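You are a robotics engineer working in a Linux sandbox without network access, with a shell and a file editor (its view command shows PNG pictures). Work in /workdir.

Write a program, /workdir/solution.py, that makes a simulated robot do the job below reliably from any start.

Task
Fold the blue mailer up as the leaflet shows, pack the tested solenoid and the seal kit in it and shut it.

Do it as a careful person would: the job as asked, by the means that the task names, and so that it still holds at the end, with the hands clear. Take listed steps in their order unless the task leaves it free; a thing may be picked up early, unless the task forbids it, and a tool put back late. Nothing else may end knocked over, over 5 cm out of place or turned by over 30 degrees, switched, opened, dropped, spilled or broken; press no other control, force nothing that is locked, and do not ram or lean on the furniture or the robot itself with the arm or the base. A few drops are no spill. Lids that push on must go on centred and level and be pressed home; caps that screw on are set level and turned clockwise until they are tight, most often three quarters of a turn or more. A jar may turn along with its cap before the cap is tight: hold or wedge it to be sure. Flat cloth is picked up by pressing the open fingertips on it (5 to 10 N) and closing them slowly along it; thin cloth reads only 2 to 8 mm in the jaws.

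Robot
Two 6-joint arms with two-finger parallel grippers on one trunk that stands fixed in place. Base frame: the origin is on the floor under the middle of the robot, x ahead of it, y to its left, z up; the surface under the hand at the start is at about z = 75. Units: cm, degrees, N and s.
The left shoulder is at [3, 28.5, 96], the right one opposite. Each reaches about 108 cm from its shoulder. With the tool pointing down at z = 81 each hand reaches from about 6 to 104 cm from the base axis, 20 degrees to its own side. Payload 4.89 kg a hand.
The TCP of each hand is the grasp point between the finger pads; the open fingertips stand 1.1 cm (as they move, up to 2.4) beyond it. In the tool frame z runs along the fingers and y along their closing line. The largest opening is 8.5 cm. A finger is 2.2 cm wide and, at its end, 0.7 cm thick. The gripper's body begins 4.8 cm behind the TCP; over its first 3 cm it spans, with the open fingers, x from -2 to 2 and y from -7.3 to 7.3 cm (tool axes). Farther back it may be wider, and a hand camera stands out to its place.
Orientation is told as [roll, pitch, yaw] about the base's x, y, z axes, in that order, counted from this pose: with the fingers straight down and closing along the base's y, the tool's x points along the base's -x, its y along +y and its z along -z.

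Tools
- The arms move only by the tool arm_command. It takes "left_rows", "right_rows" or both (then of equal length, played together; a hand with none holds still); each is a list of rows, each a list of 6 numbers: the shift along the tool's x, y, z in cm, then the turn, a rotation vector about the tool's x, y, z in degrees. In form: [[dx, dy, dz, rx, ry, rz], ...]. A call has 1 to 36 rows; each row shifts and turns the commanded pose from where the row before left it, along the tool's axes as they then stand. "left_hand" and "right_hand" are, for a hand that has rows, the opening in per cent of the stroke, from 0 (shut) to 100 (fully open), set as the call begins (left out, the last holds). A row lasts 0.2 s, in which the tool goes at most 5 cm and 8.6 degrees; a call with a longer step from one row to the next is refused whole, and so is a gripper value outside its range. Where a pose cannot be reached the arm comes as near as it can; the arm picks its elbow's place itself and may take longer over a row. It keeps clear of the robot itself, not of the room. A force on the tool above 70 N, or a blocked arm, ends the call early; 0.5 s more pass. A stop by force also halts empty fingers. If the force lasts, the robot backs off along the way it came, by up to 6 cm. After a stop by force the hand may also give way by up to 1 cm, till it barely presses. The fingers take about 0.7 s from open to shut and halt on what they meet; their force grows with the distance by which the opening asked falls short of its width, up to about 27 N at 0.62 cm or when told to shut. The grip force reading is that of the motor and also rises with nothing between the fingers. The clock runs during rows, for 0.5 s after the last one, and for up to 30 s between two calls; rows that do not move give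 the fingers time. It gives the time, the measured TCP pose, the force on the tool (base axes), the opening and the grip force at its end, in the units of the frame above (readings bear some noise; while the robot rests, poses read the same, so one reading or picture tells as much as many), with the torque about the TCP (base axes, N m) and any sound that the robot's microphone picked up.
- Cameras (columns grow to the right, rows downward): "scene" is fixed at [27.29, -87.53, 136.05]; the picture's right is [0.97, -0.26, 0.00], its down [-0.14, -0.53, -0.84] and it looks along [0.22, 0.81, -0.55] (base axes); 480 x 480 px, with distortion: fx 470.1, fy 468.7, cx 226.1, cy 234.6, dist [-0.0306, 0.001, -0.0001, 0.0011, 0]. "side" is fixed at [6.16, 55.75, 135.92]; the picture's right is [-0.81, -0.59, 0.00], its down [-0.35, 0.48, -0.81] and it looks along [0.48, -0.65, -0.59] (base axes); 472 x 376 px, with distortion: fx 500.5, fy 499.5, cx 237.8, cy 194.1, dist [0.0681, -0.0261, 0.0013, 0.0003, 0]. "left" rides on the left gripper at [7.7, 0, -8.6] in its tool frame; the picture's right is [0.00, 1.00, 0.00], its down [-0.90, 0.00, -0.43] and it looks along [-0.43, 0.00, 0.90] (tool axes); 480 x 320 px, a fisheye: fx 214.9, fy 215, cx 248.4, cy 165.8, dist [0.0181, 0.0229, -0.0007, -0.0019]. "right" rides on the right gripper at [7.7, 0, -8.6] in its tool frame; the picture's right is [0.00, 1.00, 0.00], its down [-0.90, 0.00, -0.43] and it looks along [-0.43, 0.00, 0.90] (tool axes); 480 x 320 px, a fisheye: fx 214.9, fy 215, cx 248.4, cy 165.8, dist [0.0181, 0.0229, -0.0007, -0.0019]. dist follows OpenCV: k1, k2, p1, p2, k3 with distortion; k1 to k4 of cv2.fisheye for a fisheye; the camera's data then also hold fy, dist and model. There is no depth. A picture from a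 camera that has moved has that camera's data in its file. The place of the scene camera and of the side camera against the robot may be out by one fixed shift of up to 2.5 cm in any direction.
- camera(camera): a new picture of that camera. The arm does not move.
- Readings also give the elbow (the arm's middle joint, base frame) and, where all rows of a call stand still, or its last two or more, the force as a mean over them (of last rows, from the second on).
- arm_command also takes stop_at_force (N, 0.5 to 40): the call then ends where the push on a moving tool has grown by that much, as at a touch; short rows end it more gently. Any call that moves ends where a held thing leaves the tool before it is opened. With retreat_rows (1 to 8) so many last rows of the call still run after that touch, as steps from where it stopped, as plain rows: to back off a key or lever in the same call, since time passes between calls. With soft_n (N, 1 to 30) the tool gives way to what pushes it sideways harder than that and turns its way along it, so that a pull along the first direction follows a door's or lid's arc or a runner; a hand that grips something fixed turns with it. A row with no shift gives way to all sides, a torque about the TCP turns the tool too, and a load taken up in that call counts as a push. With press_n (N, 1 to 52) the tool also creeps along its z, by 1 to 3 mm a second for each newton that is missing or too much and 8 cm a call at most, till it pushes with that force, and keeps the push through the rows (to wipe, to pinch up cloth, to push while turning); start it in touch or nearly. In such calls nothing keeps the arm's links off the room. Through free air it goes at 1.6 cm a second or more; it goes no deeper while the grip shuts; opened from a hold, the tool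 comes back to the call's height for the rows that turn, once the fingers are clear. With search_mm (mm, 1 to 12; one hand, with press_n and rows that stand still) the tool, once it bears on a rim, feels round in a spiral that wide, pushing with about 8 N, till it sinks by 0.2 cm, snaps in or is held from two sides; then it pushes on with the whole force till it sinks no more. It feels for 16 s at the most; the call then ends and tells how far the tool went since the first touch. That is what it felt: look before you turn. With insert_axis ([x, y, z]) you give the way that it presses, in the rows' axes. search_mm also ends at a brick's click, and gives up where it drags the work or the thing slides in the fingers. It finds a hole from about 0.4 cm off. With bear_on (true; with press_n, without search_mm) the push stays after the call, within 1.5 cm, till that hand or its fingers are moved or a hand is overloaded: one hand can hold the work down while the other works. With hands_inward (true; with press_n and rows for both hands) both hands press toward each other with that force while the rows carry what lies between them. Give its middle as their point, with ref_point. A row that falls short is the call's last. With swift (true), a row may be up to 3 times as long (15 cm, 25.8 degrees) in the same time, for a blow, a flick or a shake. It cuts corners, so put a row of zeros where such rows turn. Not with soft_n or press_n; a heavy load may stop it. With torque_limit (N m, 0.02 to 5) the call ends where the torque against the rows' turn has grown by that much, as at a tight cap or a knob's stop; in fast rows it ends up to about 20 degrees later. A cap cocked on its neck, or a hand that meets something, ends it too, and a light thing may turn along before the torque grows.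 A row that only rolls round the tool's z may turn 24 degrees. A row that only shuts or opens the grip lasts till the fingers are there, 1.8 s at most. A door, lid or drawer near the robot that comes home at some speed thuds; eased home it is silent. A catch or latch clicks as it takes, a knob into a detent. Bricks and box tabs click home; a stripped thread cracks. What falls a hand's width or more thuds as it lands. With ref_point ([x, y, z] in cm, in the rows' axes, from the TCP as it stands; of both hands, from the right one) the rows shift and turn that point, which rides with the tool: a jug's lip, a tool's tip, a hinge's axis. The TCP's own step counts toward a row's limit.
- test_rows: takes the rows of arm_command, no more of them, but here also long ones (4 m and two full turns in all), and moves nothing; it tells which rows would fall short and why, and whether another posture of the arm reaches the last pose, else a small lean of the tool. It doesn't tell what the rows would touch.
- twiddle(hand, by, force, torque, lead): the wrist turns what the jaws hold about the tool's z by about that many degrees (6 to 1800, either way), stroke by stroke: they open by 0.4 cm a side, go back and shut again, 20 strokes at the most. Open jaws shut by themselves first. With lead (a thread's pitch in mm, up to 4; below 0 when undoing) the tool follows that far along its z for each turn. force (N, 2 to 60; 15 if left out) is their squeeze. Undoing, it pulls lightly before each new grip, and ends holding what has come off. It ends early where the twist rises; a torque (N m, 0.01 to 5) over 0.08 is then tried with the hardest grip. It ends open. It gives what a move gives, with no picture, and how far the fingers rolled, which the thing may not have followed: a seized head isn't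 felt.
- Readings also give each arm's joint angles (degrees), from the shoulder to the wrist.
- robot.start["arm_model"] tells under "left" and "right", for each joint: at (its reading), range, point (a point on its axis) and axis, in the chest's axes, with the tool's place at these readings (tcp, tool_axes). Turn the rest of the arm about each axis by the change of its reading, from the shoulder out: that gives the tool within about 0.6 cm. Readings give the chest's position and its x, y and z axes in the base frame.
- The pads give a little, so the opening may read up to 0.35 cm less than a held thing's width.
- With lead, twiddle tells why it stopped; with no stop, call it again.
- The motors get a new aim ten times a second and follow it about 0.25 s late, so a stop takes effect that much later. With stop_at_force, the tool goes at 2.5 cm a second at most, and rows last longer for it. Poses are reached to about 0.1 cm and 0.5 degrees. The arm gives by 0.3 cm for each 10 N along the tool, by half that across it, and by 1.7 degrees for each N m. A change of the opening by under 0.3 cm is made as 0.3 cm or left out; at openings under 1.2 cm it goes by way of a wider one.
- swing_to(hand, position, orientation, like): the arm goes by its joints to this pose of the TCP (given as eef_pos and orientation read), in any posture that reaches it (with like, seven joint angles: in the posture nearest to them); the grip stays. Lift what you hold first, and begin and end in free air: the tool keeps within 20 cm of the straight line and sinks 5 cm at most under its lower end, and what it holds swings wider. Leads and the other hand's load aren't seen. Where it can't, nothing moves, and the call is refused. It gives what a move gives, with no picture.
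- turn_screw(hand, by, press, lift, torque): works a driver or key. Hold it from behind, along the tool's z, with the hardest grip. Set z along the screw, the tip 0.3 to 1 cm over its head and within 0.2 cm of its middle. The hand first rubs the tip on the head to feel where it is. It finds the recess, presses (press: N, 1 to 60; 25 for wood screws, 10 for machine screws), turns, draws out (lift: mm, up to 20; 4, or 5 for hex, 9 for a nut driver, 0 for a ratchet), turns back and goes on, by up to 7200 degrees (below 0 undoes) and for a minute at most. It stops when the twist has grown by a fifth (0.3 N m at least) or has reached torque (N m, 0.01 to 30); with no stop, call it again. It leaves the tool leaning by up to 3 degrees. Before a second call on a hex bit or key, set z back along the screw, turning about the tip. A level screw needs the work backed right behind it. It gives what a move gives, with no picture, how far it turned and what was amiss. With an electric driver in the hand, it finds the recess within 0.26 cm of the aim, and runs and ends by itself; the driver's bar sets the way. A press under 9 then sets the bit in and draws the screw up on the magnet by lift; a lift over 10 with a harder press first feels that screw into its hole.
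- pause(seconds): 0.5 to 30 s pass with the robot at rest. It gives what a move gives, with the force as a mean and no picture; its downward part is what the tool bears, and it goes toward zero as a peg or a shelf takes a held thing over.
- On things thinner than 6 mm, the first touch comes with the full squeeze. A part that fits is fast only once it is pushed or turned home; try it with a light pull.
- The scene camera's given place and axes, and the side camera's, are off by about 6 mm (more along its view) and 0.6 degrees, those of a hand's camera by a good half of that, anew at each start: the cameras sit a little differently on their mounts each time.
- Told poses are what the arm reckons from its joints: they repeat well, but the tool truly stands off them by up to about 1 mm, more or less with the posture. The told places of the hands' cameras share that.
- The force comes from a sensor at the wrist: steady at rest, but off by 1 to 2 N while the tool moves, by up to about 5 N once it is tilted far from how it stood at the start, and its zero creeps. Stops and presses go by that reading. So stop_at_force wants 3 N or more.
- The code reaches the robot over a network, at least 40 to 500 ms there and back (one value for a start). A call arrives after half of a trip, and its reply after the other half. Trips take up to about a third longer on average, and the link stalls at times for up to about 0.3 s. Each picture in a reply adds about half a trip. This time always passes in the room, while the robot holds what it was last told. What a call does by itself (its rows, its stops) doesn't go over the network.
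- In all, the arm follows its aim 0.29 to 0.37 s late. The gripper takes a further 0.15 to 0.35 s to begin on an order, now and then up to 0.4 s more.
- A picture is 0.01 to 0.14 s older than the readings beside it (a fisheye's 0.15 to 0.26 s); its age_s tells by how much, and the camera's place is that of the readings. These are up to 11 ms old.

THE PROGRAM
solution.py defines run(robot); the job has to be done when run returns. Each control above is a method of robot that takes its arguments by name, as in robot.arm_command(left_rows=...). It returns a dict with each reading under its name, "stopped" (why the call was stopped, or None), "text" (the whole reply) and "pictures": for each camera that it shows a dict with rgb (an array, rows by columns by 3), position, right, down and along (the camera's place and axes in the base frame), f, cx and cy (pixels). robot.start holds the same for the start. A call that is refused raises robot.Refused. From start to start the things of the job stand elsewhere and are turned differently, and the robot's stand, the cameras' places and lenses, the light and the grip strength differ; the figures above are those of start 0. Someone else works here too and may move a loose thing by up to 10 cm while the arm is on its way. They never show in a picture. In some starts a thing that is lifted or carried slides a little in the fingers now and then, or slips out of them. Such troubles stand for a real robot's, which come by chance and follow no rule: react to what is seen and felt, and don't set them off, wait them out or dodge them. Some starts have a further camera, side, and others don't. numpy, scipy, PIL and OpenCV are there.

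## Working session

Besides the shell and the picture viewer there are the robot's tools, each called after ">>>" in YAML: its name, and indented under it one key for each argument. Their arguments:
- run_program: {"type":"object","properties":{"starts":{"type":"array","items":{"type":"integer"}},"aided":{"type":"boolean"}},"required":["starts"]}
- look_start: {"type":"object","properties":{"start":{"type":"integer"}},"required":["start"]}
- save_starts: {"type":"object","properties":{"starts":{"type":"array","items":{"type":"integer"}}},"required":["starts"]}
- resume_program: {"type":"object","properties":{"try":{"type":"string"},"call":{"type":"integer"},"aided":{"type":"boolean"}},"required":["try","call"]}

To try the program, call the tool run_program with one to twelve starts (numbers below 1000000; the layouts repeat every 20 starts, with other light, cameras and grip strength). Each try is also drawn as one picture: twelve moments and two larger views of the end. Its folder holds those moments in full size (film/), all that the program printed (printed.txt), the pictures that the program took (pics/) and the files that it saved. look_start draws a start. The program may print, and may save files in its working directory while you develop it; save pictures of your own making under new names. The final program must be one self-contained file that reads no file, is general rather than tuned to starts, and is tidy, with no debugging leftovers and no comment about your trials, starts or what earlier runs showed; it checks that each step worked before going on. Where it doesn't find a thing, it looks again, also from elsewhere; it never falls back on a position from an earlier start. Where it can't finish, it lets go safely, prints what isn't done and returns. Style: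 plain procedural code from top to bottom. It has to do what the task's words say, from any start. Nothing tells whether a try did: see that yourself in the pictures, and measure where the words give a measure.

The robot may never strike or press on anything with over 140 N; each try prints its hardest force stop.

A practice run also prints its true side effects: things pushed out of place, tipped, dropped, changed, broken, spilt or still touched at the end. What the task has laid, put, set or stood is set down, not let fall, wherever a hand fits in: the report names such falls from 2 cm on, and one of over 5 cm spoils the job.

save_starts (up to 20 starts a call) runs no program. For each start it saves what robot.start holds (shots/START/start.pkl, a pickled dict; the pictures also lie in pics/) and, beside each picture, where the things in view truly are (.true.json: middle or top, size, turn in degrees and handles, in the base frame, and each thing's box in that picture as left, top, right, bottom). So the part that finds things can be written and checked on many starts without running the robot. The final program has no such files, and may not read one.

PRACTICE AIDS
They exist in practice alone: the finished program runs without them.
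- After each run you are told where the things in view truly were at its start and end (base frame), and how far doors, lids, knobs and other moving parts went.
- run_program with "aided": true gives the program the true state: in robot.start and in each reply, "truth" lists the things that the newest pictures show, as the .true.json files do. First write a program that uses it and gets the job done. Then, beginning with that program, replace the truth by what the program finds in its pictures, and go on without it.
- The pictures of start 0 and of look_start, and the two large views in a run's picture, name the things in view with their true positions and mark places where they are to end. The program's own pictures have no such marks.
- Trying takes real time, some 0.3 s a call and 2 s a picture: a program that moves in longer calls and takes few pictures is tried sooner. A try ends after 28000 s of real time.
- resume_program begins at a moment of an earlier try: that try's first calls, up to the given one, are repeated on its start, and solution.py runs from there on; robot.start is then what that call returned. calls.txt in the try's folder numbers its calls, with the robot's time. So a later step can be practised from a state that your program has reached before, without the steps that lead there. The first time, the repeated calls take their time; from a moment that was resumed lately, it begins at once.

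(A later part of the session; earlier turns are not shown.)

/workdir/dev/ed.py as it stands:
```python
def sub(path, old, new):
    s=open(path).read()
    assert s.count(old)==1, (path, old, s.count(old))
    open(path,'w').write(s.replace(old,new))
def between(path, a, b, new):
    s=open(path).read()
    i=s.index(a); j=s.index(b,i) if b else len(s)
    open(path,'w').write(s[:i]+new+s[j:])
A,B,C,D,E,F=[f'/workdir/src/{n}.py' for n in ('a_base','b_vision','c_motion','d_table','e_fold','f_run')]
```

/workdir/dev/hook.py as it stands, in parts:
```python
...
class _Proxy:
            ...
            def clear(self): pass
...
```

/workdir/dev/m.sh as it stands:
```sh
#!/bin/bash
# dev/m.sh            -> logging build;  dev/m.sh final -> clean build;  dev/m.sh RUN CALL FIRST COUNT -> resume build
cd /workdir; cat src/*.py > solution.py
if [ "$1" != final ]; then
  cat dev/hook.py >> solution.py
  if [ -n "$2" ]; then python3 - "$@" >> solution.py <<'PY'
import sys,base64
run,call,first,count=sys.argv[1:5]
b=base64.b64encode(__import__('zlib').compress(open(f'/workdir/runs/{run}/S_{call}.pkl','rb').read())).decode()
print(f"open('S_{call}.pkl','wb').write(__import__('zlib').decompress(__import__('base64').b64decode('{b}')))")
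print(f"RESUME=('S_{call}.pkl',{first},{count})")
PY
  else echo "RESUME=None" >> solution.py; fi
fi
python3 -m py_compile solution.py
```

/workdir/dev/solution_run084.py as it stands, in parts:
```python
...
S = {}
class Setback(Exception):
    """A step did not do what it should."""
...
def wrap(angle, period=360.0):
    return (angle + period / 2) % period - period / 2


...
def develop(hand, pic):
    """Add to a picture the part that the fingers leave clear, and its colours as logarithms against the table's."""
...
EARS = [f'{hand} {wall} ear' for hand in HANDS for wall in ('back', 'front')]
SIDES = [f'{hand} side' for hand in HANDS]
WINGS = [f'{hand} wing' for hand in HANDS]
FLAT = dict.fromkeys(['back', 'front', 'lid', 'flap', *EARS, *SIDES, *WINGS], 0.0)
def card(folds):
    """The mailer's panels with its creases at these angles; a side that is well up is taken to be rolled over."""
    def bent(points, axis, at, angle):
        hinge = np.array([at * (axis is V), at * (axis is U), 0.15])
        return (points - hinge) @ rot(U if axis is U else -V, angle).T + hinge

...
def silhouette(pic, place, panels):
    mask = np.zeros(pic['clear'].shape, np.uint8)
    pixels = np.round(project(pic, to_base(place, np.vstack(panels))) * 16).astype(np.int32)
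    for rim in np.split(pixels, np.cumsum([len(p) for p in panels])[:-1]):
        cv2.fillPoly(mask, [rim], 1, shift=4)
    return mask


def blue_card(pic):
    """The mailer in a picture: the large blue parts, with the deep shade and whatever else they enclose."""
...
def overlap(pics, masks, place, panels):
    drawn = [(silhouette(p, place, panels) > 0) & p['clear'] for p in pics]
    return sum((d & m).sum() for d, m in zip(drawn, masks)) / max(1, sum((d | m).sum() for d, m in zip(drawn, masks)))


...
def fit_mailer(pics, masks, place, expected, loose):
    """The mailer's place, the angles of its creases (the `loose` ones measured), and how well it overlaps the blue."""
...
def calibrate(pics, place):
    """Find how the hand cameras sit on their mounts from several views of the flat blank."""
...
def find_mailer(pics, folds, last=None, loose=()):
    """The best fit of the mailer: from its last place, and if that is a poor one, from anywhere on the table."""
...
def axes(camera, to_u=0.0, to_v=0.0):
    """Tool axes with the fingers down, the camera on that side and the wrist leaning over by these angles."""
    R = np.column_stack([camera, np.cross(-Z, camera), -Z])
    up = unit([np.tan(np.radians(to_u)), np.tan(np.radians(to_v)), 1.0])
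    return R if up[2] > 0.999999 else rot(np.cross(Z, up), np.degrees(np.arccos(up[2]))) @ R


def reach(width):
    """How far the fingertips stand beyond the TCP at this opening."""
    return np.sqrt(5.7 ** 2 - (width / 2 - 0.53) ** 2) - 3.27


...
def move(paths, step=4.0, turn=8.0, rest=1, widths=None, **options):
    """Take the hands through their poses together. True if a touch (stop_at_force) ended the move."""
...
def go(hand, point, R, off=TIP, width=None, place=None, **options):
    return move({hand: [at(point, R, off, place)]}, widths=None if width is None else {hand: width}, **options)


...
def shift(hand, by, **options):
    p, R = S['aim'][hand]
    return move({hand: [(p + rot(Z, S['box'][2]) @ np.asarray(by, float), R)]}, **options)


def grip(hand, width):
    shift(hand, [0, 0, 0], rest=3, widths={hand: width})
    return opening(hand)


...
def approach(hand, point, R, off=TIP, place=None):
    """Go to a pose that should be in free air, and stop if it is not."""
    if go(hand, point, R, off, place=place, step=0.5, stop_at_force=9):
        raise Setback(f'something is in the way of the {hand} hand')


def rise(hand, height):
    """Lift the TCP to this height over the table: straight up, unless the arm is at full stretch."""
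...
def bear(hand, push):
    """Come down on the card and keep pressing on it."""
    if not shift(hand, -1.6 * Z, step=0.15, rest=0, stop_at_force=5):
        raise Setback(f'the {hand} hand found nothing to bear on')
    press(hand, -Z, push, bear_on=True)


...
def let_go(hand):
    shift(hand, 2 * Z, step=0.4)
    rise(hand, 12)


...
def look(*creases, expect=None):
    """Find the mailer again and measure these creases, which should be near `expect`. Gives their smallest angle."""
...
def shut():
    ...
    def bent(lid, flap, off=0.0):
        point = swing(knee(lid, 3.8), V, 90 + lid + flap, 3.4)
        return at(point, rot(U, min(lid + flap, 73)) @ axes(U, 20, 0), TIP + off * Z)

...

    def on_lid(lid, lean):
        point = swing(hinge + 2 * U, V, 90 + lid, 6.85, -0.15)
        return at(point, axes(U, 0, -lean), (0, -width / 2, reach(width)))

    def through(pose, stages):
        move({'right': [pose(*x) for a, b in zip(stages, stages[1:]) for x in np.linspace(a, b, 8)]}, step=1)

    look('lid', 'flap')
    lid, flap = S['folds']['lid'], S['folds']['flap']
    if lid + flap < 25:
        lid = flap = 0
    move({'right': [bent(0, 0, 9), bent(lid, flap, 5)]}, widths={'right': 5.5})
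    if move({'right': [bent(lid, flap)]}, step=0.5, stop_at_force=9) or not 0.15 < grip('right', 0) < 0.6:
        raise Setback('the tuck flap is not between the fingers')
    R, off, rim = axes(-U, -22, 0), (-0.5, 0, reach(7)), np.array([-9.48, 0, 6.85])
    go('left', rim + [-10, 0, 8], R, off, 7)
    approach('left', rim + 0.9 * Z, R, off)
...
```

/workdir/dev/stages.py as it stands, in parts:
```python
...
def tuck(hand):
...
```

```bash
cd /workdir; d=runs/084_start317; ls $d; ls $d/pics | tail -50 | tr '\n' ' '; tail -62 $d/calls.txt | tr '\n' ';'; cat dev/last.py; cat dev/lib.py | head -60
```

```text
calls.txt
film
film.png
pics
printed.txt
solution.py
219_right.json 219_right.png 272_left.json 272_left.png 273_right.json 273_right.png 378_left.json 378_left.png 379_right.json 379_right.png 384_left.json 384_left.png 401_left.json 401_left.png 402_right.json 402_right.png 407_right.json 407_right.png 424_left.json 424_left.png 425_right.json 425_right.png 452_left.json 452_left.png 453_right.json 453_right.png 477_left.json 477_left.png 478_right.json 478_right.png 482_left.json 482_left.png 483_right.json 483_right.png 491_left.json 491_left.png 492_right.json 492_right.png 501_left.json 501_left.png 502_right.json 502_right.png 510_left.json 510_left.png 511_right.json 511_right.png 519_left.json 519_left.png 520_right.json 520_right.png 411 1022.8 s arm_command;412 1025.8 s arm_command;413 1033.7 s arm_command;414 1038.0 s arm_command;415 1040.6 s arm_command;416 1044.9 s arm_command;417 1046.2 s arm_command;418 1047.7 s arm_command;419 1048.7 s arm_command;420 1049.8 s arm_command;421 1051.7 s arm_command;422 1053.4 s arm_command;423 1056.9 s arm_command;424 1057.0 s camera;425 1057.1 s camera;426 1059.7 s swing_to;427 1060.7 s swing_to;428 1063.5 s arm_command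;429 1063.5 s camera;430 1063.7 s camera;431 1069.2 s arm_command;432 1070.5 s swing_to;433 1072.4 s arm_command;434 1074.0 s arm_command;435 1076.5 s arm_command;436 1079.2 s swing_to;437 1081.1 s arm_command;438 1081.1 s camera;439 1081.2 s camera;440 1086.7 s arm_command;441 1088.0 s swing_to;442 1089.9 s arm_command;443 1091.3 s arm_command;444 1094.5 s arm_command;445 1097.2 s swing_to;446 1099.1 s arm_command;447 1099.1 s camera;448 1099.2 s camera;449 1104.8 s arm_command;450 1105.9 s swing_to;451 1108.0 s arm_command;452 1109.3 s arm_command;453 1111.6 s arm_command;454 1114.3 s swing_to;455 1116.2 s arm_command;456 1116.3 s camera;457 1116.4 s camera;458 1121.8 s arm_command;459 1123.0 s swing_to;460 1124.9 s arm_command;461 1126.2 s arm_command;462 1128.5 s arm_command;463 1131.2 s swing_to;464 1133.1 s arm_command;465 1133.2 s camera;466 1133.3 s camera;467 1139.6 s arm_command;468 1140.8 s swing_to;469 1142.7 s arm_command;470 1144.0 s arm_command;471 1147.2 s arm_command;472 1150.1 s swing_to;import cv2,glob,numpy as np,sys
f=sorted(glob.glob(f'/workdir/runs/{sys.argv[1]}*/pics/*.png'))[-2:]
ims=[]
for x in f:
    im=cv2.imread(x); b=im.astype(int); m=(b[...,0]-b[...,2]>50); r,c=np.nonzero(m[:220]); r,c=int(np.median(r)),int(np.median(c))
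    r0,c0=max(r-65,0),min(max(c-85,0),310); ims.append(cv2.resize(im[r0:r0+120,c0:c0+170],None,fx=2.5,fy=2.5,interpolation=cv2.INTER_CUBIC))
cv2.imwrite('/workdir/v/a.png',np.hstack(ims))
import numpy as np
import cv2
from scipy.spatial.transform import Rotation as Rot

DOWN = np.diag([-1.0, 1.0, -1.0])
S = {}
HANDS = ('left', 'right')

def unit(v):
    v = np.asarray(v, float)
    return v / np.linalg.norm(v)

def rot(axis, deg):
    return Rot.from_rotvec(unit(axis) * np.radians(deg)).as_matrix()

def pose(hand):
    reply = S['last']
    R = Rot.from_euler('xyz', reply[hand + '_orientation'], degrees=True).as_matrix() @ DOWN
    return np.array(reply[hand + '_eef_pos'], float), R

def rows_between(a, b, n):
    (p0, R0), (p1, R1) = a, b
    w = Rot.from_matrix(R0.T @ R1).as_rotvec()
    out = []
    for i in range(n):
        R = R0 @ Rot.from_rotvec(w * i / n).as_matrix()
        out.append([float(x) for x in (*(R.T @ (p1 - p0) / n), *np.degrees(w / n))])
    return out

def steps_for(a, b, step, turn):
    ang = np.degrees(Rot.from_matrix(a[1].T @ b[1]).magnitude())
    return max(1, int(np.ceil(max(np.linalg.norm(b[0] - a[0]) / step, ang / turn) - 1e-6)))

def plan(paths, step=4.0, turn=8.0, rest=0):
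    paths = {h: [S['aim'][h]] + list(p) for h, p in paths.items() if p}
    n = max(len(p) for p in paths.values())
    paths = {h: p + [p[-1]] * (n - len(p)) for h, p in paths.items()}
    rows = {h: [] for h in paths}
    for i in range(n - 1):
        k = max(steps_for(p[i], p[i + 1], step, turn) for p in paths.values())
        for h, p in paths.items():
            rows[h] += rows_between(p[i], p[i + 1], k)
    for h in rows:
        rows[h] += [[0.0] * 6] * rest
    return rows

def begin(robot):
    S['robot'] = robot; S['last'] = robot.start
    S['aim'] = {h: pose(h) for h in HANDS}
    np.set_printoptions(precision=2, suppress=True, linewidth=200)
    S['log'] = open('log.txt', 'w')
    for h in HANDS: sync(h)

def sync(hand):
    p, R = pose(hand)
    f = R.T @ np.array(S['last'][hand + '_wrist_force'])
    if np.linalg.norm(f) < 2: f = f * 0
    S['aim'][hand] = (p - R @ (f * [0.015, 0.015, 0.03]), R)

def send(rows, **kw):
```

View /workdir/runs/084_start317/film.png

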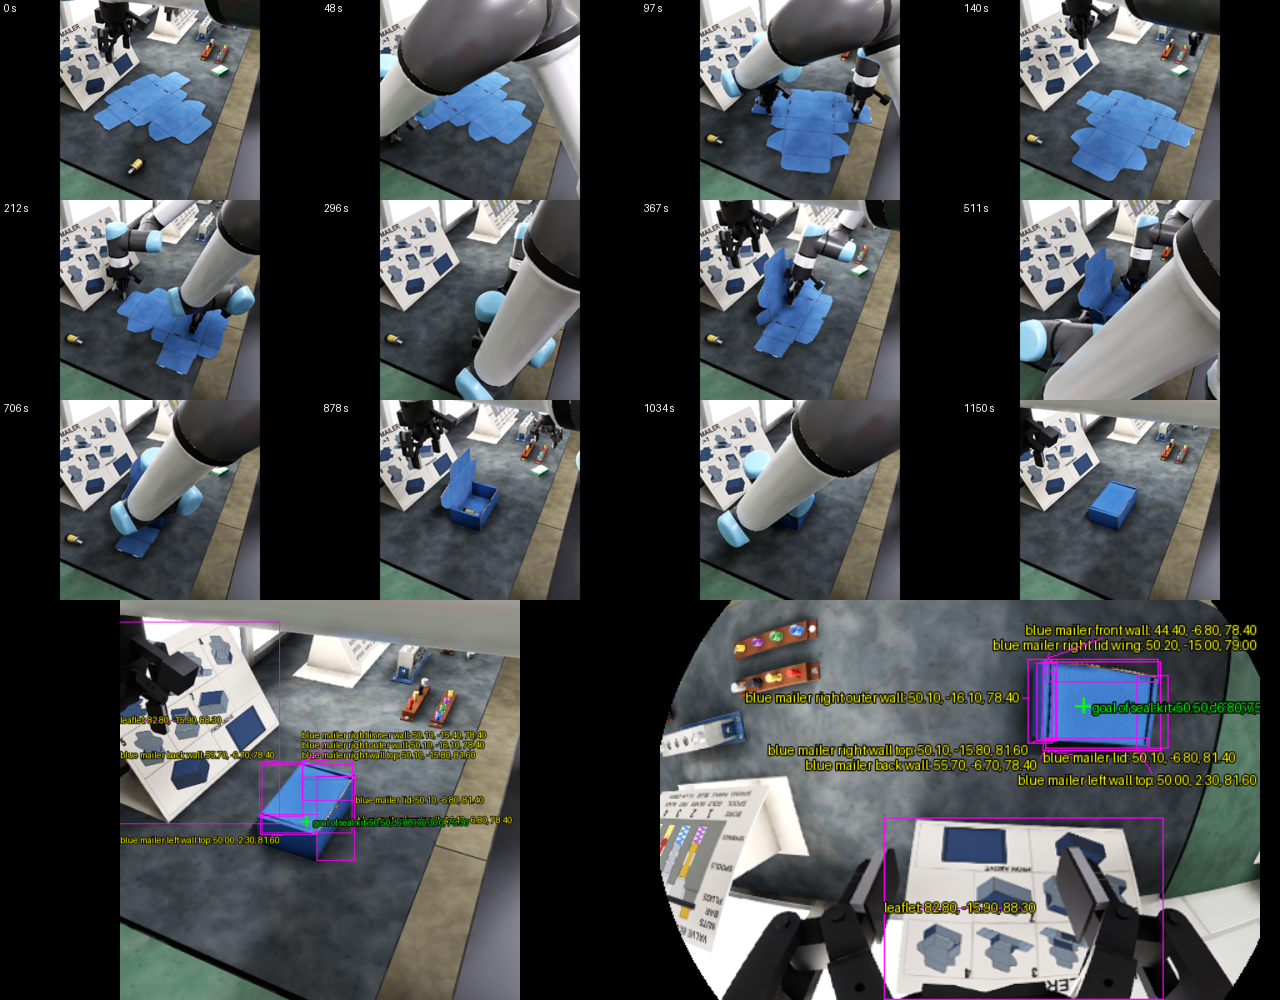

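```bash
cd /workdir; cat runs/084_start317/pics/452_left.json | head -c 900; echo; cat > dev/t16.py <<'EOF'
import sys,glob,json,re,numpy as np,cv2
from multiprocessing import Pool
sys.path.insert(0,'/workdir')
exec(''.join(open(f).read() for f in sorted(glob.glob('/workdir/src/*.py'))))
np.set_printoptions(precision=2,suppress=True,linewidth=200)
def load(f):
    j=json.load(open(f[:-3]+'json')); j=j.get('camera',j)
    p={k:j[k] for k in ('position','right','down','along','f','fy','cx','cy','dist')}
    p['rgb']=cv2.imread(f)[...,::-1].copy()
    return develop('left' if 'left' in f.split('/')[-1] else 'right',p)
def files(d): return [f for f in sorted(glob.glob(d+'/pics/*.png'),key=lambda f:int(f.split('/')[-1].split('_')[0])) if re.search('_(left|right)',f) and not f.split('/')[-1].startswith('000')]
def cal(d):
    S.clear(); S['fallen']=[]
    F=files(d); pics=[load(f) for f in F[:6]]
    place,_,fit=find_mailer(pics[:4],FLAT)
    calibrate(pics,place)
    return F
SHUT={**FLAT,**dict.fromkeys(['back','front',*EARS,*SIDES,*WINGS,'lid','flap'],90)}
def one(d):
    F=cal(d)
    if d.endswith('317'): F=F[:-10]
    pics=[load(f) for f in F[-2:]]
    place=find_mailer(pics,SHUT)[0]
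    if abs(wrap(place[2]+90))>90: place[2]=wrap(place[2]+180)
    masks=[blue_card(p) for p in pics]
    a=fit_mailer(pics,masks,place,SHUT,[])
    b=fit_mailer(pics,masks,place,SHUT,['lid','flap','back'])
    return f"{d[-12:]} rigid {a[0]} {a[2]:.3f} | loose {b[0]} {b[2]:.3f} "+' '.join(f'{k}{b[1][k]:.0f}' for k in ('lid','flap','back'))
if __name__=='__main__':
    ds=[d for a in sys.argv[1:] for d in sorted(glob.glob(f'/workdir/runs/{a}*'))]
    with Pool(4) as P:
        for r in P.imap(one,ds): print(r,flush=True)
EOF
nproc; time python3 dev/t16.py 084 070
```

```text
{"position": [47.86, 12.46, 117.25], "right": [0.0008, 1.0, -0.0006], "down": [0.9355, -0.0005, 0.3534], "along": [0.3534, -0.0009, -0.9355], "f": 214.9, "cx": 248.4, "cy": 165.8, "fy": 215.0, "dist": [0.0181, 0.0229, -0.0007, -0.0019], "model": "fisheye", "age_s": 0.239}
2
084_start310 rigid [ 53.68   2.08 -89.72] 0.972 | loose [ 53.7    2.08 -89.84] 0.972 lid96 flap90 back91
084_start311 rigid [ 50.72   2.14 -91.01] 0.959 | loose [ 50.69   2.2  -90.62] 0.968 lid81 flap90 back88
084_start312 rigid [ 50.44  -2.58 -88.61] 0.957 | loose [ 50.38  -2.58 -88.75] 0.972 lid82 flap88 back88
084_start313 rigid [ 53.62   7.66 -91.55] 0.964 | loose [ 53.58   7.67 -91.54] 0.971 lid108 flap90 back89
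084_start314 rigid [ 51.18  -2.68 -89.83] 0.964 | loose [ 51.12  -2.64 -89.93] 0.972 lid83 flap89 back89
084_start315 rigid [ 53.82  -6.78 -89.87] 0.963 | loose [ 53.79  -6.79 -90.01] 0.969 lid80 flap90 back89
084_start316 rigid [ 50.86   2.01 -89.73] 0.964 | loose [ 50.83   2.02 -89.73] 0.972 lid81 flap90 back88
084_start317 rigid [ 50.31  -6.54 -89.23] 0.957 | loose [ 50.24  -6.6  -89.38] 0.970 lid81 flap90 back88
084_start318 rigid [ 54.75   6.85 -90.51] 0.969 | loose [ 54.7    6.85 -90.49] 0.976 lid89 flap81 back89
084_start319 rigid [ 50.32  -6.94 -90.31] 0.968 | loose [ 50.31  -6.94 -90.28] 0.970 lid81 flap91 back90
070_start300 rigid [ 50.93  -6.64 -91.15] 0.962 | loose [ 50.89  -6.6  -91.18] 0.968 lid100 flap90 back89
070_start301 rigid [ 50.73   6.77 -89.42] 0.966 | loose [ 50.68   6.77 -89.42] 0.972 lid99 flap90 back89
070_start302 rigid [ 50.95   2.08 -88.89] 0.967 | loose [ 50.92   2.08 -88.97] 0.973 lid81 flap90 back89
070_start303 rigid [ 53.49   2.16 -90.04] 0.971 | loose [ 53.47   2.16 -90.07] 0.972 lid102 flap90 back90
070_start304 rigid [ 54.5    1.9  -90.54] 0.965 | loose [ 54.45   1.92 -90.46] 0.972 lid107 flap90 back89
070_start305 rigid [ 51.5   -3.06 -90.34] 0.958 | loose [ 51.42  -3.12 -90.49] 0.972 lid84 flap87 back87
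070_start306 rigid [ 52.54   2.18 -90.6 ] 0.958 | loose [ 52.48   2.24 -90.67] 0.969 lid89 flap90 back87
070_start307 rigid [ 51.23  -6.97 -89.98] 0.964 | loose [ 51.18  -6.94 -89.85] 0.972 lid82 flap89 back88
070_start308 rigid [ 49.94  -2.38 -89.44] 0.961 | loose [ 49.9   -2.37 -89.6 ] 0.970 lid81 flap90 back89
070_start309 rigid [ 50.47   7.64 -90.8 ] 0.964 | loose [ 50.42   7.58 -90.97] 0.970 lid90 flap90 back88
real	0m40.928s
user	1m18.755s
sys	0m0.680s
```

```bash
cd /workdir; for d in runs/07[1-9]* runs/08[0-3]*; do echo "$d: $(tail -1 $d/printed.txt | cut -c1-50) | $(grep -o 'LID=[-0-9]*' $d/log.txt | tail -1) $(grep -o 'TF=[-0-9]*' $d/log.txt | tail -1) | $(grep '@@ mailer' $d/log.txt | grep lid | sed 's/.*\] //' | tr '\n' ';' | cut -c1-150)"; done; grep -h '@@ mailer' runs/06[0-9]*/log.txt | grep ' lid' | sed 's/.*\] //' | tr '\n' ';'
```

```text
runs/071_start303: The mailer is folded, packed and shut. | LID=91 TF=88 | lid89 f90 b89 0.974;
runs/072_start303: t 770.1; left_eef_pos [51.76, 10.79, 79.24]; left_ |   | 
runs/073_start303: t 767.7; left_eef_pos [51.75, 10.78, 79.23]; left_ |   | 
runs/074_start303: The mailer is folded, packed and shut. |  TF=5 | 
runs/075_start303: Not done: x |  TF=6 | 
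runs/076_start303: The mailer is folded, packed and shut. |   | 
runs/077_start303: The mailer is folded, packed and shut. |  TF=6 | 
runs/078_start303: The mailer is folded, packed and shut. |  TF=6 | 
runs/079_start303: The mailer is folded, packed and shut. | LID=54 TF=32 | lid55 f32 b89 0.958;lid56 f28 b89 0.956;lid55 f28 b90 0.955;lid56 f28 b90 0.958;
runs/080_start120: The mailer is folded, packed and shut. | LID=52 TF=35 | lid55 f28 b90 0.936;lid54 f25 b90 0.930;lid54 f25 b89 0.933;lid54 f27 b89 0.933;
runs/081_start120: The mailer is folded, packed and shut. |  TF=5 | 
runs/082_start120: Not done: x |  TF=5 | 
runs/083_start120: The mailer is folded, packed and shut. | LID=91 TF=88 | lid1 f2 b91 0.948;lid99 f90 b89 0.969;
lid80 f91 b89 0.972;lid85 f87 b90 0.973;lid98 f90 b88 0.971;lid110 f90 b88 0.971;lid82 f89 b88 0.965;lid108 f90 b88 0.973;lid87 f90 b89 0.970;lid81 f89 b88 0.973;lid86 f86 b90 0.975;lid107 f90 b90 0.981;lid87 f90 b88 0.971;lid111 f90 b89 0.978;lid88 f90 b88 0.966;lid110 f90 b88 0.971;lid89 f90 b89 0.977;lid98 f90 b90 0.977;lid83 f88 b89 0.976;lid82 f89 b88 0.971;lid82 f90 b90 0.974;lid111 f90 b88 0.970;lid108 f90 b90 0.978;lid108 f90 b89 0.968;lid81 f90 b88 0.973;lid108 f90 b88 0.974;grep: runs/072_start303/log.txt: No such file or directory
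grep: runs/072_start303/log.txt: No such file or directory
grep: runs/072_start303/log.txt: No such file or directory
grep: runs/073_start303/log.txt: No such file or directory
grep: runs/073_start303/log.txt: No such file or directory
grep: runs/073_start303/log.txt: No such file or directory
```

```bash
cd /workdir; cat > dev/t17.py <<'EOF'
from t16 import *
def out(pics,masks,place,folds,k):
    return sum((m & (cv2.dilate(silhouette(p,place,card(folds)),np.ones((k,k),np.uint8))==0)).sum() for p,m in zip(pics,masks))/sum(m.sum() for m in masks)
def one(d):
    if re.search('/0(79|80)',d): S.clear(); F=files(d)
    else: F=cal(d)
    if d.endswith('317'): F=F[:-10]
    pics=[load(f) for f in F[-2:]]
    place=find_mailer(pics,SHUT)[0]
    if abs(wrap(place[2]+90))>90: place[2]=wrap(place[2]+180)
    masks=[blue_card(p) for p in pics]
    a=fit_mailer(pics,masks,place,SHUT,['back'])
    s=f"{d[-12:]} {a[2]:.3f} b{a[1]['back']:.0f} out {out(pics,masks,a[0],a[1],5):.4f}"
    if d[-1] in '07':
      for alt in (dict(lid=80),dict(lid=75),dict(lid=70),dict(lid=88,flap=60),dict(lid=85,flap=75),{'left wing':60}):
        ms=[(silhouette(p,a[0],card({**a[1],**alt}))>0)&p['clear'] for p in pics]
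        b=fit_mailer(pics,ms,a[0],SHUT,['back'])
        s+=f" | {list(alt.values())} {b[2]:.3f} {out(pics,ms,b[0],b[1],5):.3f}"
    return s
if __name__=='__main__':
    ds=[d for a in sys.argv[1:] for d in sorted(glob.glob(f'/workdir/runs/{a}*'))]
    with Pool(2) as P:
        for r in P.imap(one,ds): print(r,flush=True)
EOF
cd dev; python3 t17.py 084 070 079 080
```

```text
084_start310 0.972 b91 out 0.0002 | [80] 0.986 0.000 | [75] 0.958 0.006 | [70] 0.935 0.028 | [88, 60] 0.886 0.090 | [85, 75] 0.935 0.037 | [60] 0.987 0.002
084_start311 0.967 b88 out 0.0008
084_start312 0.970 b87 out 0.0006
084_start313 0.970 b89 out 0.0000
084_start314 0.971 b88 out 0.0004
084_start315 0.969 b89 out 0.0002
084_start316 0.973 b88 out 0.0005
084_start317 0.969 b88 out 0.0002 | [80] 0.993 0.000 | [75] 0.967 0.003 | [70] 0.942 0.022 | [88, 60] 0.887 0.089 | [85, 75] 0.940 0.034 | [60] 0.991 0.002
084_start318 0.977 b89 out 0.0000
084_start319 0.970 b89 out 0.0009
070_start300 0.968 b89 out 0.0009 | [80] 0.992 0.000 | [75] 0.965 0.004 | [70] 0.941 0.024 | [88, 60] 0.885 0.090 | [85, 75] 0.938 0.036 | [60] 0.990 0.002
070_start301 0.971 b89 out 0.0000
070_start302 0.973 b89 out 0.0013
070_start303 0.972 b90 out 0.0001
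070_start304 0.972 b89 out 0.0000
070_start305 0.972 b87 out 0.0002
070_start306 0.968 b87 out 0.0002
070_start307 0.972 b88 out 0.0004 | [80] 0.992 0.000 | [75] 0.964 0.002 | [70] 0.940 0.022 | [88, 60] 0.885 0.090 | [85, 75] 0.937 0.035 | [60] 0.990 0.001
070_start308 0.968 b89 out 0.0005
070_start309 0.970 b88 out 0.0000
079_start303 0.726 b43 out 0.1328
080_start120 0.757 b29 out 0.1026 | [80] 0.967 0.008 | [75] 0.959 0.015 | [70] 0.955 0.021 | [88, 60] 0.969 0.017 | [85, 75] 0.972 0.010 | [60] 0.992 0.000
```

```bash
cd /workdir/dev; cat > e1.py <<'EOF'
from ed import *
between(E, "    look('lid', 'flap')\n    lid, flap = S['folds']", None, '''    def tuck(lid, flap):
        move({'right': [bent(0, 0, 9), bent(lid, flap, 5)]}, widths={'right': 5.5})
        if move({'right': [bent(lid, flap)]}, step=0.5, stop_at_force=9) or not 0.15 < grip('right', 0) < 0.6:
            raise Setback('the tuck flap is not between the fingers')
        R, off, rim = axes(-U, -22, 0), (-0.5, 0, reach(7)), np.array([-9.48, 0, 6.85])
        go('left', rim + [-10, 0, 8], R, off, 7)
        approach('left', rim + 0.9 * Z, R, off)
        bear('left', 25)
        through(bent, [(lid, flap), (-12, 85), (0, 42)])
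        grip('right', width)
        shift('right', [2, -4, 5])
        go('right', [2, 7, 28], axes(U))
        through(on_flap, [(0, 20, 5.3, 0), (3, 70, 5.0, 0), (3, 112, 4.4, 0), (30, 118, 4.4, 0), (54, 120, 3.9, 10),
                          (62, 118, 3.6, 16), (70, 112, 3.2, 22)])

    look('lid', 'flap')
    if S['folds']['lid'] + S['folds']['flap'] < 25:
        tuck(0, 0)
    elif S['folds']['lid'] < 65:
        tuck(S['folds']['lid'], S['folds']['flap'])
    else:
        go('right', [2, 0, 22], axes(U), width=width)
    through(on_lid, [(70, 22), (76, 0), (88, -15), (93, -15)])
    rise('right', 16)
    let_go('left')
    look('lid', 'flap', expect=90)
    if overlap(S['pics'], map(blue_card, S['pics']), S['box'], card({**S['folds'], 'lid': 90, 'flap': 90})) < 0.93:
        raise Setback('the lid does not stay shut with its flap inside')
''')
sub(E, "map(blue_card, S['pics'])", "masks")
sub(E, "    if overlap(S['pics'], masks", "    masks = [blue_card(pic) for pic in S['pics']]\n    if overlap(S['pics'], masks")
EOF
python3 e1.py; cat > t18.py <<'EOF'
from t16 import *
def one(d):
    F=cal(d)
    if d.endswith('317'): F=F[:-10]
    pics=[load(f) for f in F[-2:]]
    place=find_mailer(pics,SHUT)[0]
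    if abs(wrap(place[2]+90))>90: place[2]=wrap(place[2]+180)
    masks=[blue_card(p) for p in pics]
    rng=np.random.default_rng(0); r=[]
    for i in range(8):
        ex={**SHUT,'back':rng.uniform(87,93),'left wing':rng.uniform(85,98),'right wing':rng.uniform(85,98)}
        b=fit_mailer(pics,masks,place+rng.normal(0,[.3,.3,.5]),ex,['lid','flap','back'])
        r.append((overlap(pics,masks,b[0],card({**b[1],'lid':90,'flap':90})),b[1]['lid'],b[1]['flap']))
    r=np.array(r)
    return f"{d[-12:]} min {r.min(0)} max {r.max(0)}"
if __name__=='__main__':
    ds=[d for a in sys.argv[1:] for d in sorted(glob.glob(f'/workdir/runs/{a}*'))]
    with Pool(2) as P:
        for r in P.imap(one,ds): print(r,flush=True)
EOF
sed -i 's/precision=2/precision=3/' t16.py; python3 t18.py 084
python3 - <<'EOF'
import cv2,glob,numpy as np,re
ims=[]
for s in ('313','316'):
    F=[f for f in sorted(glob.glob(f'/workdir/runs/084_start{s}/pics/*.png'))]
    for x in F[-6:-4]:
        im=cv2.imread(x); b=im.astype(int); m=(b[...,0]-b[...,2]>50); r,c=np.nonzero(m[:220]); r,c=int(np.median(r)),int(np.median(c))
        r0,c0=max(r-85,0),min(max(c-85,0),310); ims.append(cv2.resize(im[r0:r0+150,c0:c0+170],None,fx=1.6,fy=1.6,interpolation=cv2.INTER_CUBIC))
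cv2.imwrite('/workdir/v/a.png',np.hstack(ims))
EOF
```

```text
084_start310 min [ 0.97  83.29  88.459] max [ 0.972 98.374 90.   ]
084_start311 min [ 0.966 81.098 84.499] max [  0.968 111.56   90.   ]
084_start312 min [ 0.969 81.758 51.596] max [  0.971 110.003  90.   ]
084_start313 min [ 0.97  99.163 90.   ] max [  0.97  110.189  90.   ]
084_start314 min [ 0.97  80.821 90.   ] max [ 0.972 99.436 90.387]
084_start315 min [ 0.967 80.322 90.347] max [ 0.968 80.432 90.419]
084_start316 min [ 0.97  80.736 79.364] max [  0.972 106.246  90.015]
084_start317 min [ 0.968 80.78  86.393] max [  0.97  108.001  90.083]
084_start318 min [ 0.974 80.133 87.488] max [  0.977 110.231  90.633]
084_start319 min [ 0.969 80.591 90.   ] max [  0.971 108.119  91.093]
```

View /workdir/v/a.png

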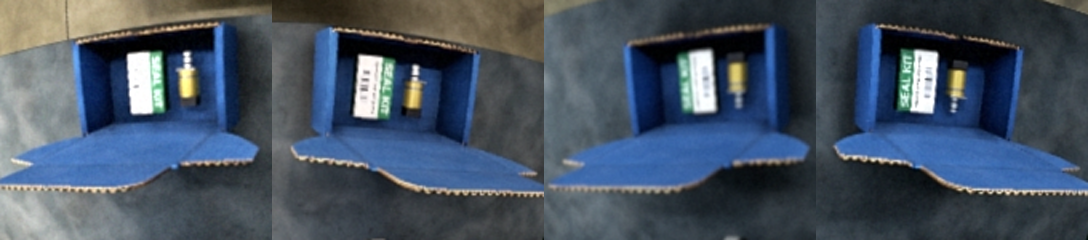

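```bash
cd /workdir; dev/m.sh
```

```text
(no output)
```

>>> run_program:
  starts: [320,321,322,323,324,325,326,327,328,329]

```text
start 320: the program ran to its end; ended at 1020 s after 420 calls; force stops 0; side effects: none; picture: runs/085_start320/film.png
truly, at the start (base frame, cm): blue mailer middle [42.8, -8.4, 75.1], turned -82.0 degrees; tested solenoid middle [38.9, 21.1, 76.2], turned 161.0 degrees; blue mailer inside top [43.2, -8.4, 75.3], turned -82.0 degrees; seal kit middle [40.5, -40.0, 75.9], turned -38.0 degrees; red spool middle [48.5, -55.1, 77.6], turned -90.0 degrees; blue mailer left lid wing middle [58.8, 4.6, 75.1], turned to 0.0 degrees (shut 90.0, open 0.0); blue mailer left back ear middle [49.8, 4.2, 75.1], turned to 0.0 degrees (shut 90.0, open 0.0); blue mailer right inner wall middle [45.6, -28.0, 75.1], turned to 0.0 degrees (shut 90.0, open 0.0); gold spool middle [48.5, -59.7, 77.5], turned -90.0 degrees; blue mailer right wall top middle [45.1, -24.5, 75.1], turned to 0.0 degrees (shut 90.0, open 0.0); blue spring middle [41.0, -55.1, 76.7], turned -90.0 degrees; blue mailer left wall top middle [40.5, 7.6, 75.1], turned to 0.0 degrees (shut 90.0, open 0.0); blue mailer left inner wall middle [40.0, 11.1, 75.1], turned to 0.0 degrees (shut 90.0, open 0.0); blue mailer left outer wall middle [41.0, 4.0, 75.1], turned to -0.0 degrees (shut 90.0, open 0.0); blue mailer lid middle [60.3, -5.9, 75.1], turned to -0.0 degrees (shut 90.0, open 0.0); blue mailer right back ear middle [53.1, -18.6, 75.1], turned to 0.0 degrees (shut 90.0, open 0.0)
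truly, at the end (base frame, cm): blue mailer middle [50.5, -6.4, 75.1], turned -91.0 degrees; tested solenoid middle [50.6, -2.9, 76.5], turned -91.0 degrees; blue mailer inside top [50.9, -6.4, 75.3], turned -91.0 degrees; seal kit middle [50.8, -8.2, 76.2], turned -1.0 degrees; blue mailer right wall top middle [50.3, -15.4, 81.6], turned to 93.4 degrees (shut 90.0, open 0.0); blue mailer left wall top middle [50.6, 2.6, 81.6], turned to 92.8 degrees (shut 90.0, open 0.0); blue mailer right lid wing middle [50.4, -14.6, 79.0], turned to 90.9 degrees (shut 90.0, open 0.0); blue mailer right back ear middle [53.4, -15.5, 78.2], turned to 89.5 degrees (shut 90.0, open 0.0); blue mailer left lid wing middle [50.7, 1.8, 79.0], turned to 89.9 degrees (shut 90.0, open 0.0); blue mailer right outer wall middle [50.3, -15.8, 78.4], turned to 89.6 degrees (shut 90.0, open 0.0); blue mailer left back ear middle [53.7, 2.5, 78.2], turned to 89.5 degrees (shut 90.0, open 0.0); blue mailer left outer wall middle [50.6, 2.9, 78.4], turned to 89.6 degrees (shut 90.0, open 0.0); blue mailer right inner wall middle [50.3, -15.1, 78.4], turned to 85.9 degrees (shut 90.0, open 0.0); blue mailer left inner wall middle [50.6, 2.2, 78.4], turned to 86.6 degrees (shut 90.0, open 0.0); blue mailer right front ear middle [47.1, -15.4, 78.3], turned to 89.5 degrees (shut 90.0, open 0.0); blue mailer left front ear middle [47.5, 2.6, 78.3], turned to 89.5 degrees (shut 90.0, open 0.0)
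truly, parts that move: blue mailer left lid wing turns from 90 (shut) to 0 (open) degrees: 0 at the start, -17.2 to 169.2 on the way, 89.9 at the end; blue mailer left back ear turns from 90 (shut) to 0 (open) degrees: 0 at the start, -77 to 169.6 on the way, 89.5 at the end; blue mailer right inner wall turns from 90 (shut) to 0 (open) degrees: 0 at the start, 0 to 109.1 on the way, 85.9 at the end; blue mailer right wall top turns from 90 (shut) to 0 (open) degrees: 0 at the start, 0 to 96.9 on the way, 93.4 at the end; blue mailer left wall top turns from 90 (shut) to 0 (open) degrees: 0 at the start, -0.6 to 99.4 on the way, 92.8 at the end; blue mailer left inner wall turns from 90 (shut) to 0 (open) degrees: 0 at the start, 0 to 106.1 on the way, 86.6 at the end; blue mailer left outer wall turns from 90 (shut) to 0 (open) degrees: -0 at the start, -0.9 to 90.4 on the way, 89.6 at the end; blue mailer lid turns from 90 (shut) to 0 (open) degrees: -0 at the start, -2.2 to 91.2 on the way, 91.2 at the end
The mailer is folded, packed and shut.

start 321: the program ran to its end; ended at 1017 s after 417 calls; force stops 0; side effects: none; picture: runs/085_start321/film.png
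truly, at the start (base frame, cm): blue mailer middle [59.9, 8.7, 75.1], turned -64.0 degrees; tested solenoid middle [50.1, 40.1, 76.2], turned 160.0 degrees; blue mailer inside top [60.3, 8.8, 75.3], turned -64.0 degrees; seal kit middle [54.6, -19.8, 75.9], turned 130.0 degrees; blue mailer right front ear middle [57.2, -5.5, 75.1], turned to -0.0 degrees (shut 90.0, open 0.0); blue mailer left inner wall middle [51.2, 26.3, 75.1], turned to 0.0 degrees (shut 90.0, open 0.0); blue mailer left wall top middle [52.7, 23.2, 75.1], turned to 0.0 degrees (shut 90.0, open 0.0); blue mailer left back ear middle [62.7, 22.9, 75.1], turned to 0.0 degrees (shut 90.0, open 0.0); blue mailer right outer wall middle [65.5, -2.6, 75.1], turned to -0.0 degrees (shut 90.0, open 0.0); blue mailer right wall top middle [67.1, -5.8, 75.1], turned to 0.0 degrees (shut 90.0, open 0.0); blue mailer right inner wall middle [68.7, -9.0, 75.1], turned to 0.0 degrees (shut 90.0, open 0.0); blue mailer front wall middle [52.0, 4.7, 75.1], turned to 0.0 degrees (shut 90.0, open 0.0); blue mailer left outer wall middle [54.3, 20.0, 75.1], turned to -0.0 degrees (shut 90.0, open 0.0); blue mailer left lid wing middle [71.0, 26.0, 75.1], turned to 0.0 degrees (shut 90.0, open 0.0); blue mailer right back ear middle [72.9, 2.3, 75.1], turned to 0.0 degrees (shut 90.0, open 0.0); blue mailer left front ear middle [47.0, 15.1, 75.1], turned to -0.0 degrees (shut 90.0, open 0.0)
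truly, at the end (base frame, cm): blue mailer middle [50.4, 7.6, 75.1], turned -90.0 degrees; tested solenoid middle [50.5, 11.0, 76.5], turned -90.0 degrees; blue mailer inside top [50.8, 7.6, 75.3], turned -90.0 degrees; seal kit middle [50.4, 5.5, 76.2], turned 178.0 degrees; blue mailer left wall top middle [50.5, 16.6, 81.6], turned to 92.9 degrees (shut 90.0, open 0.0); blue mailer right wall top middle [50.3, -1.4, 81.6], turned to 92.8 degrees (shut 90.0, open 0.0); blue mailer left lid wing middle [50.6, 15.7, 79.0], turned to 91.3 degrees (shut 90.0, open 0.0); blue mailer left back ear middle [53.5, 16.6, 78.2], turned to 89.5 degrees (shut 90.0, open 0.0); blue mailer left outer wall middle [50.5, 16.9, 78.4], turned to 89.6 degrees (shut 90.0, open 0.0); blue mailer right lid wing middle [50.4, -0.5, 79.0], turned to 93.5 degrees (shut 90.0, open 0.0); blue mailer right back ear middle [53.4, -1.4, 78.2], turned to 89.5 degrees (shut 90.0, open 0.0); blue mailer right outer wall middle [50.3, -1.8, 78.4], turned to 89.6 degrees (shut 90.0, open 0.0); blue mailer left inner wall middle [50.5, 16.2, 78.4], turned to 86.5 degrees (shut 90.0, open 0.0); blue mailer right inner wall middle [50.3, -1.0, 78.4], turned to 86.6 degrees (shut 90.0, open 0.0); blue mailer left front ear middle [47.3, 16.6, 78.3], turned to 89.5 degrees (shut 90.0, open 0.0); blue mailer right front ear middle [47.1, -1.4, 78.3], turned to 89.5 degrees (shut 90.0, open 0.0)
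truly, parts that move: blue mailer right front ear turns from 90 (shut) to 0 (open) degrees: -0 at the start, -76.2 to 171.4 on the way, 89.5 at the end; blue mailer left inner wall turns from 90 (shut) to 0 (open) degrees: 0 at the start, 0 to 110.1 on the way, 86.5 at the end; blue mailer left wall top turns from 90 (shut) to 0 (open) degrees: 0 at the start, 0 to 99.4 on the way, 92.9 at the end; blue mailer left back ear turns from 90 (shut) to 0 (open) degrees: 0 at the start, -77.6 to 167.9 on the way, 89.5 at the end; blue mailer right outer wall turns from 90 (shut) to 0 (open) degrees: -0 at the start, -0.6 to 90.4 on the way, 89.6 at the end; blue mailer right wall top turns from 90 (shut) to 0 (open) degrees: 0 at the start, -0.6 to 98.2 on the way, 92.8 at the end; blue mailer right inner wall turns from 90 (shut) to 0 (open) degrees: 0 at the start, 0 to 109.7 on the way, 86.6 at the end; blue mailer front wall turns from 90 (shut) to 0 (open) degrees: 0 at the start, 0 to 160.6 on the way, 89.3 at the end
The mailer is folded, packed and shut.

start 322: the program ran to its end; ended at 1092 s after 431 calls; force stops 0; side effects: none; picture: runs/085_start322/film.png
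truly, at the start (base frame, cm): blue mailer middle [42.0, 6.9, 75.1], turned -91.0 degrees; tested solenoid middle [53.3, 23.4, 76.2], turned -97.0 degrees; blue mailer inside top [42.4, 6.9, 75.3], turned -91.0 degrees; seal kit middle [46.3, -26.9, 75.9], turned 48.0 degrees; blue mailer right inner wall middle [41.6, -12.8, 75.1], turned to 0.0 degrees (shut 90.0, open 0.0); blue mailer right back ear middle [50.6, -4.8, 75.1], turned to 0.0 degrees (shut 90.0, open 0.0); blue mailer right wall top middle [41.7, -9.3, 75.1], turned to 0.0 degrees (shut 90.0, open 0.0); blue mailer right lid wing middle [59.5, -4.1, 75.1], turned to 0.0 degrees (shut 90.0, open 0.0); blue mailer right outer wall middle [41.8, -5.7, 75.1], turned to -0.0 degrees (shut 90.0, open 0.0); red spool middle [43.5, -40.1, 77.6], turned -90.0 degrees; blue mailer left inner wall middle [42.5, 26.6, 75.1], turned to 0.0 degrees (shut 90.0, open 0.0); blue mailer left lid wing middle [59.9, 17.1, 75.1], turned to 0.0 degrees (shut 90.0, open 0.0); blue mailer left back ear middle [51.1, 18.2, 75.1], turned to 0.0 degrees (shut 90.0, open 0.0); blue mailer right front ear middle [33.0, -4.4, 75.1], turned to -0.0 degrees (shut 90.0, open 0.0); blue mailer left wall top middle [42.4, 23.1, 75.1], turned to 0.0 degrees (shut 90.0, open 0.0); blue mailer back wall middle [51.0, 6.7, 75.1], turned to -0.0 degrees (shut 90.0, open 0.0)
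truly, at the end (base frame, cm): blue mailer middle [50.0, 2.2, 75.1], turned -89.0 degrees; tested solenoid middle [50.1, 5.7, 76.5], turned -89.0 degrees; blue mailer inside top [50.4, 2.2, 75.3], turned -89.0 degrees; seal kit middle [50.1, 0.1, 76.2], turned 1.0 degrees; blue mailer right wall top middle [50.1, -6.8, 81.6], turned to 93.5 degrees (shut 90.0, open 0.0); blue mailer left wall top middle [49.8, 11.2, 81.7], turned to 82.4 degrees (shut 90.0, open 0.0); blue mailer right lid wing middle [50.2, -6.0, 79.0], turned to 90.6 degrees (shut 90.0, open 0.0); blue mailer right back ear middle [53.2, -6.8, 78.2], turned to 89.5 degrees (shut 90.0, open 0.0); blue mailer left lid wing middle [50.0, 10.3, 79.0], turned to 91.3 degrees (shut 90.0, open 0.0); blue mailer right outer wall middle [50.1, -7.2, 78.4], turned to 89.6 degrees (shut 90.0, open 0.0); blue mailer left back ear middle [52.9, 11.2, 78.2], turned to 89.5 degrees (shut 90.0, open 0.0); blue mailer left outer wall middle [49.8, 11.5, 78.4], turned to 89.6 degrees (shut 90.0, open 0.0); blue mailer right inner wall middle [50.1, -6.4, 78.4], turned to 85.9 degrees (shut 90.0, open 0.0); blue mailer left inner wall middle [49.8, 10.8, 78.5], turned to 96.9 degrees (shut 90.0, open 0.0); blue mailer right front ear middle [46.9, -6.9, 78.3], turned to 89.5 degrees (shut 90.0, open 0.0); blue mailer left front ear middle [46.6, 11.2, 78.3], turned to 89.5 degrees (shut 90.0, open 0.0)
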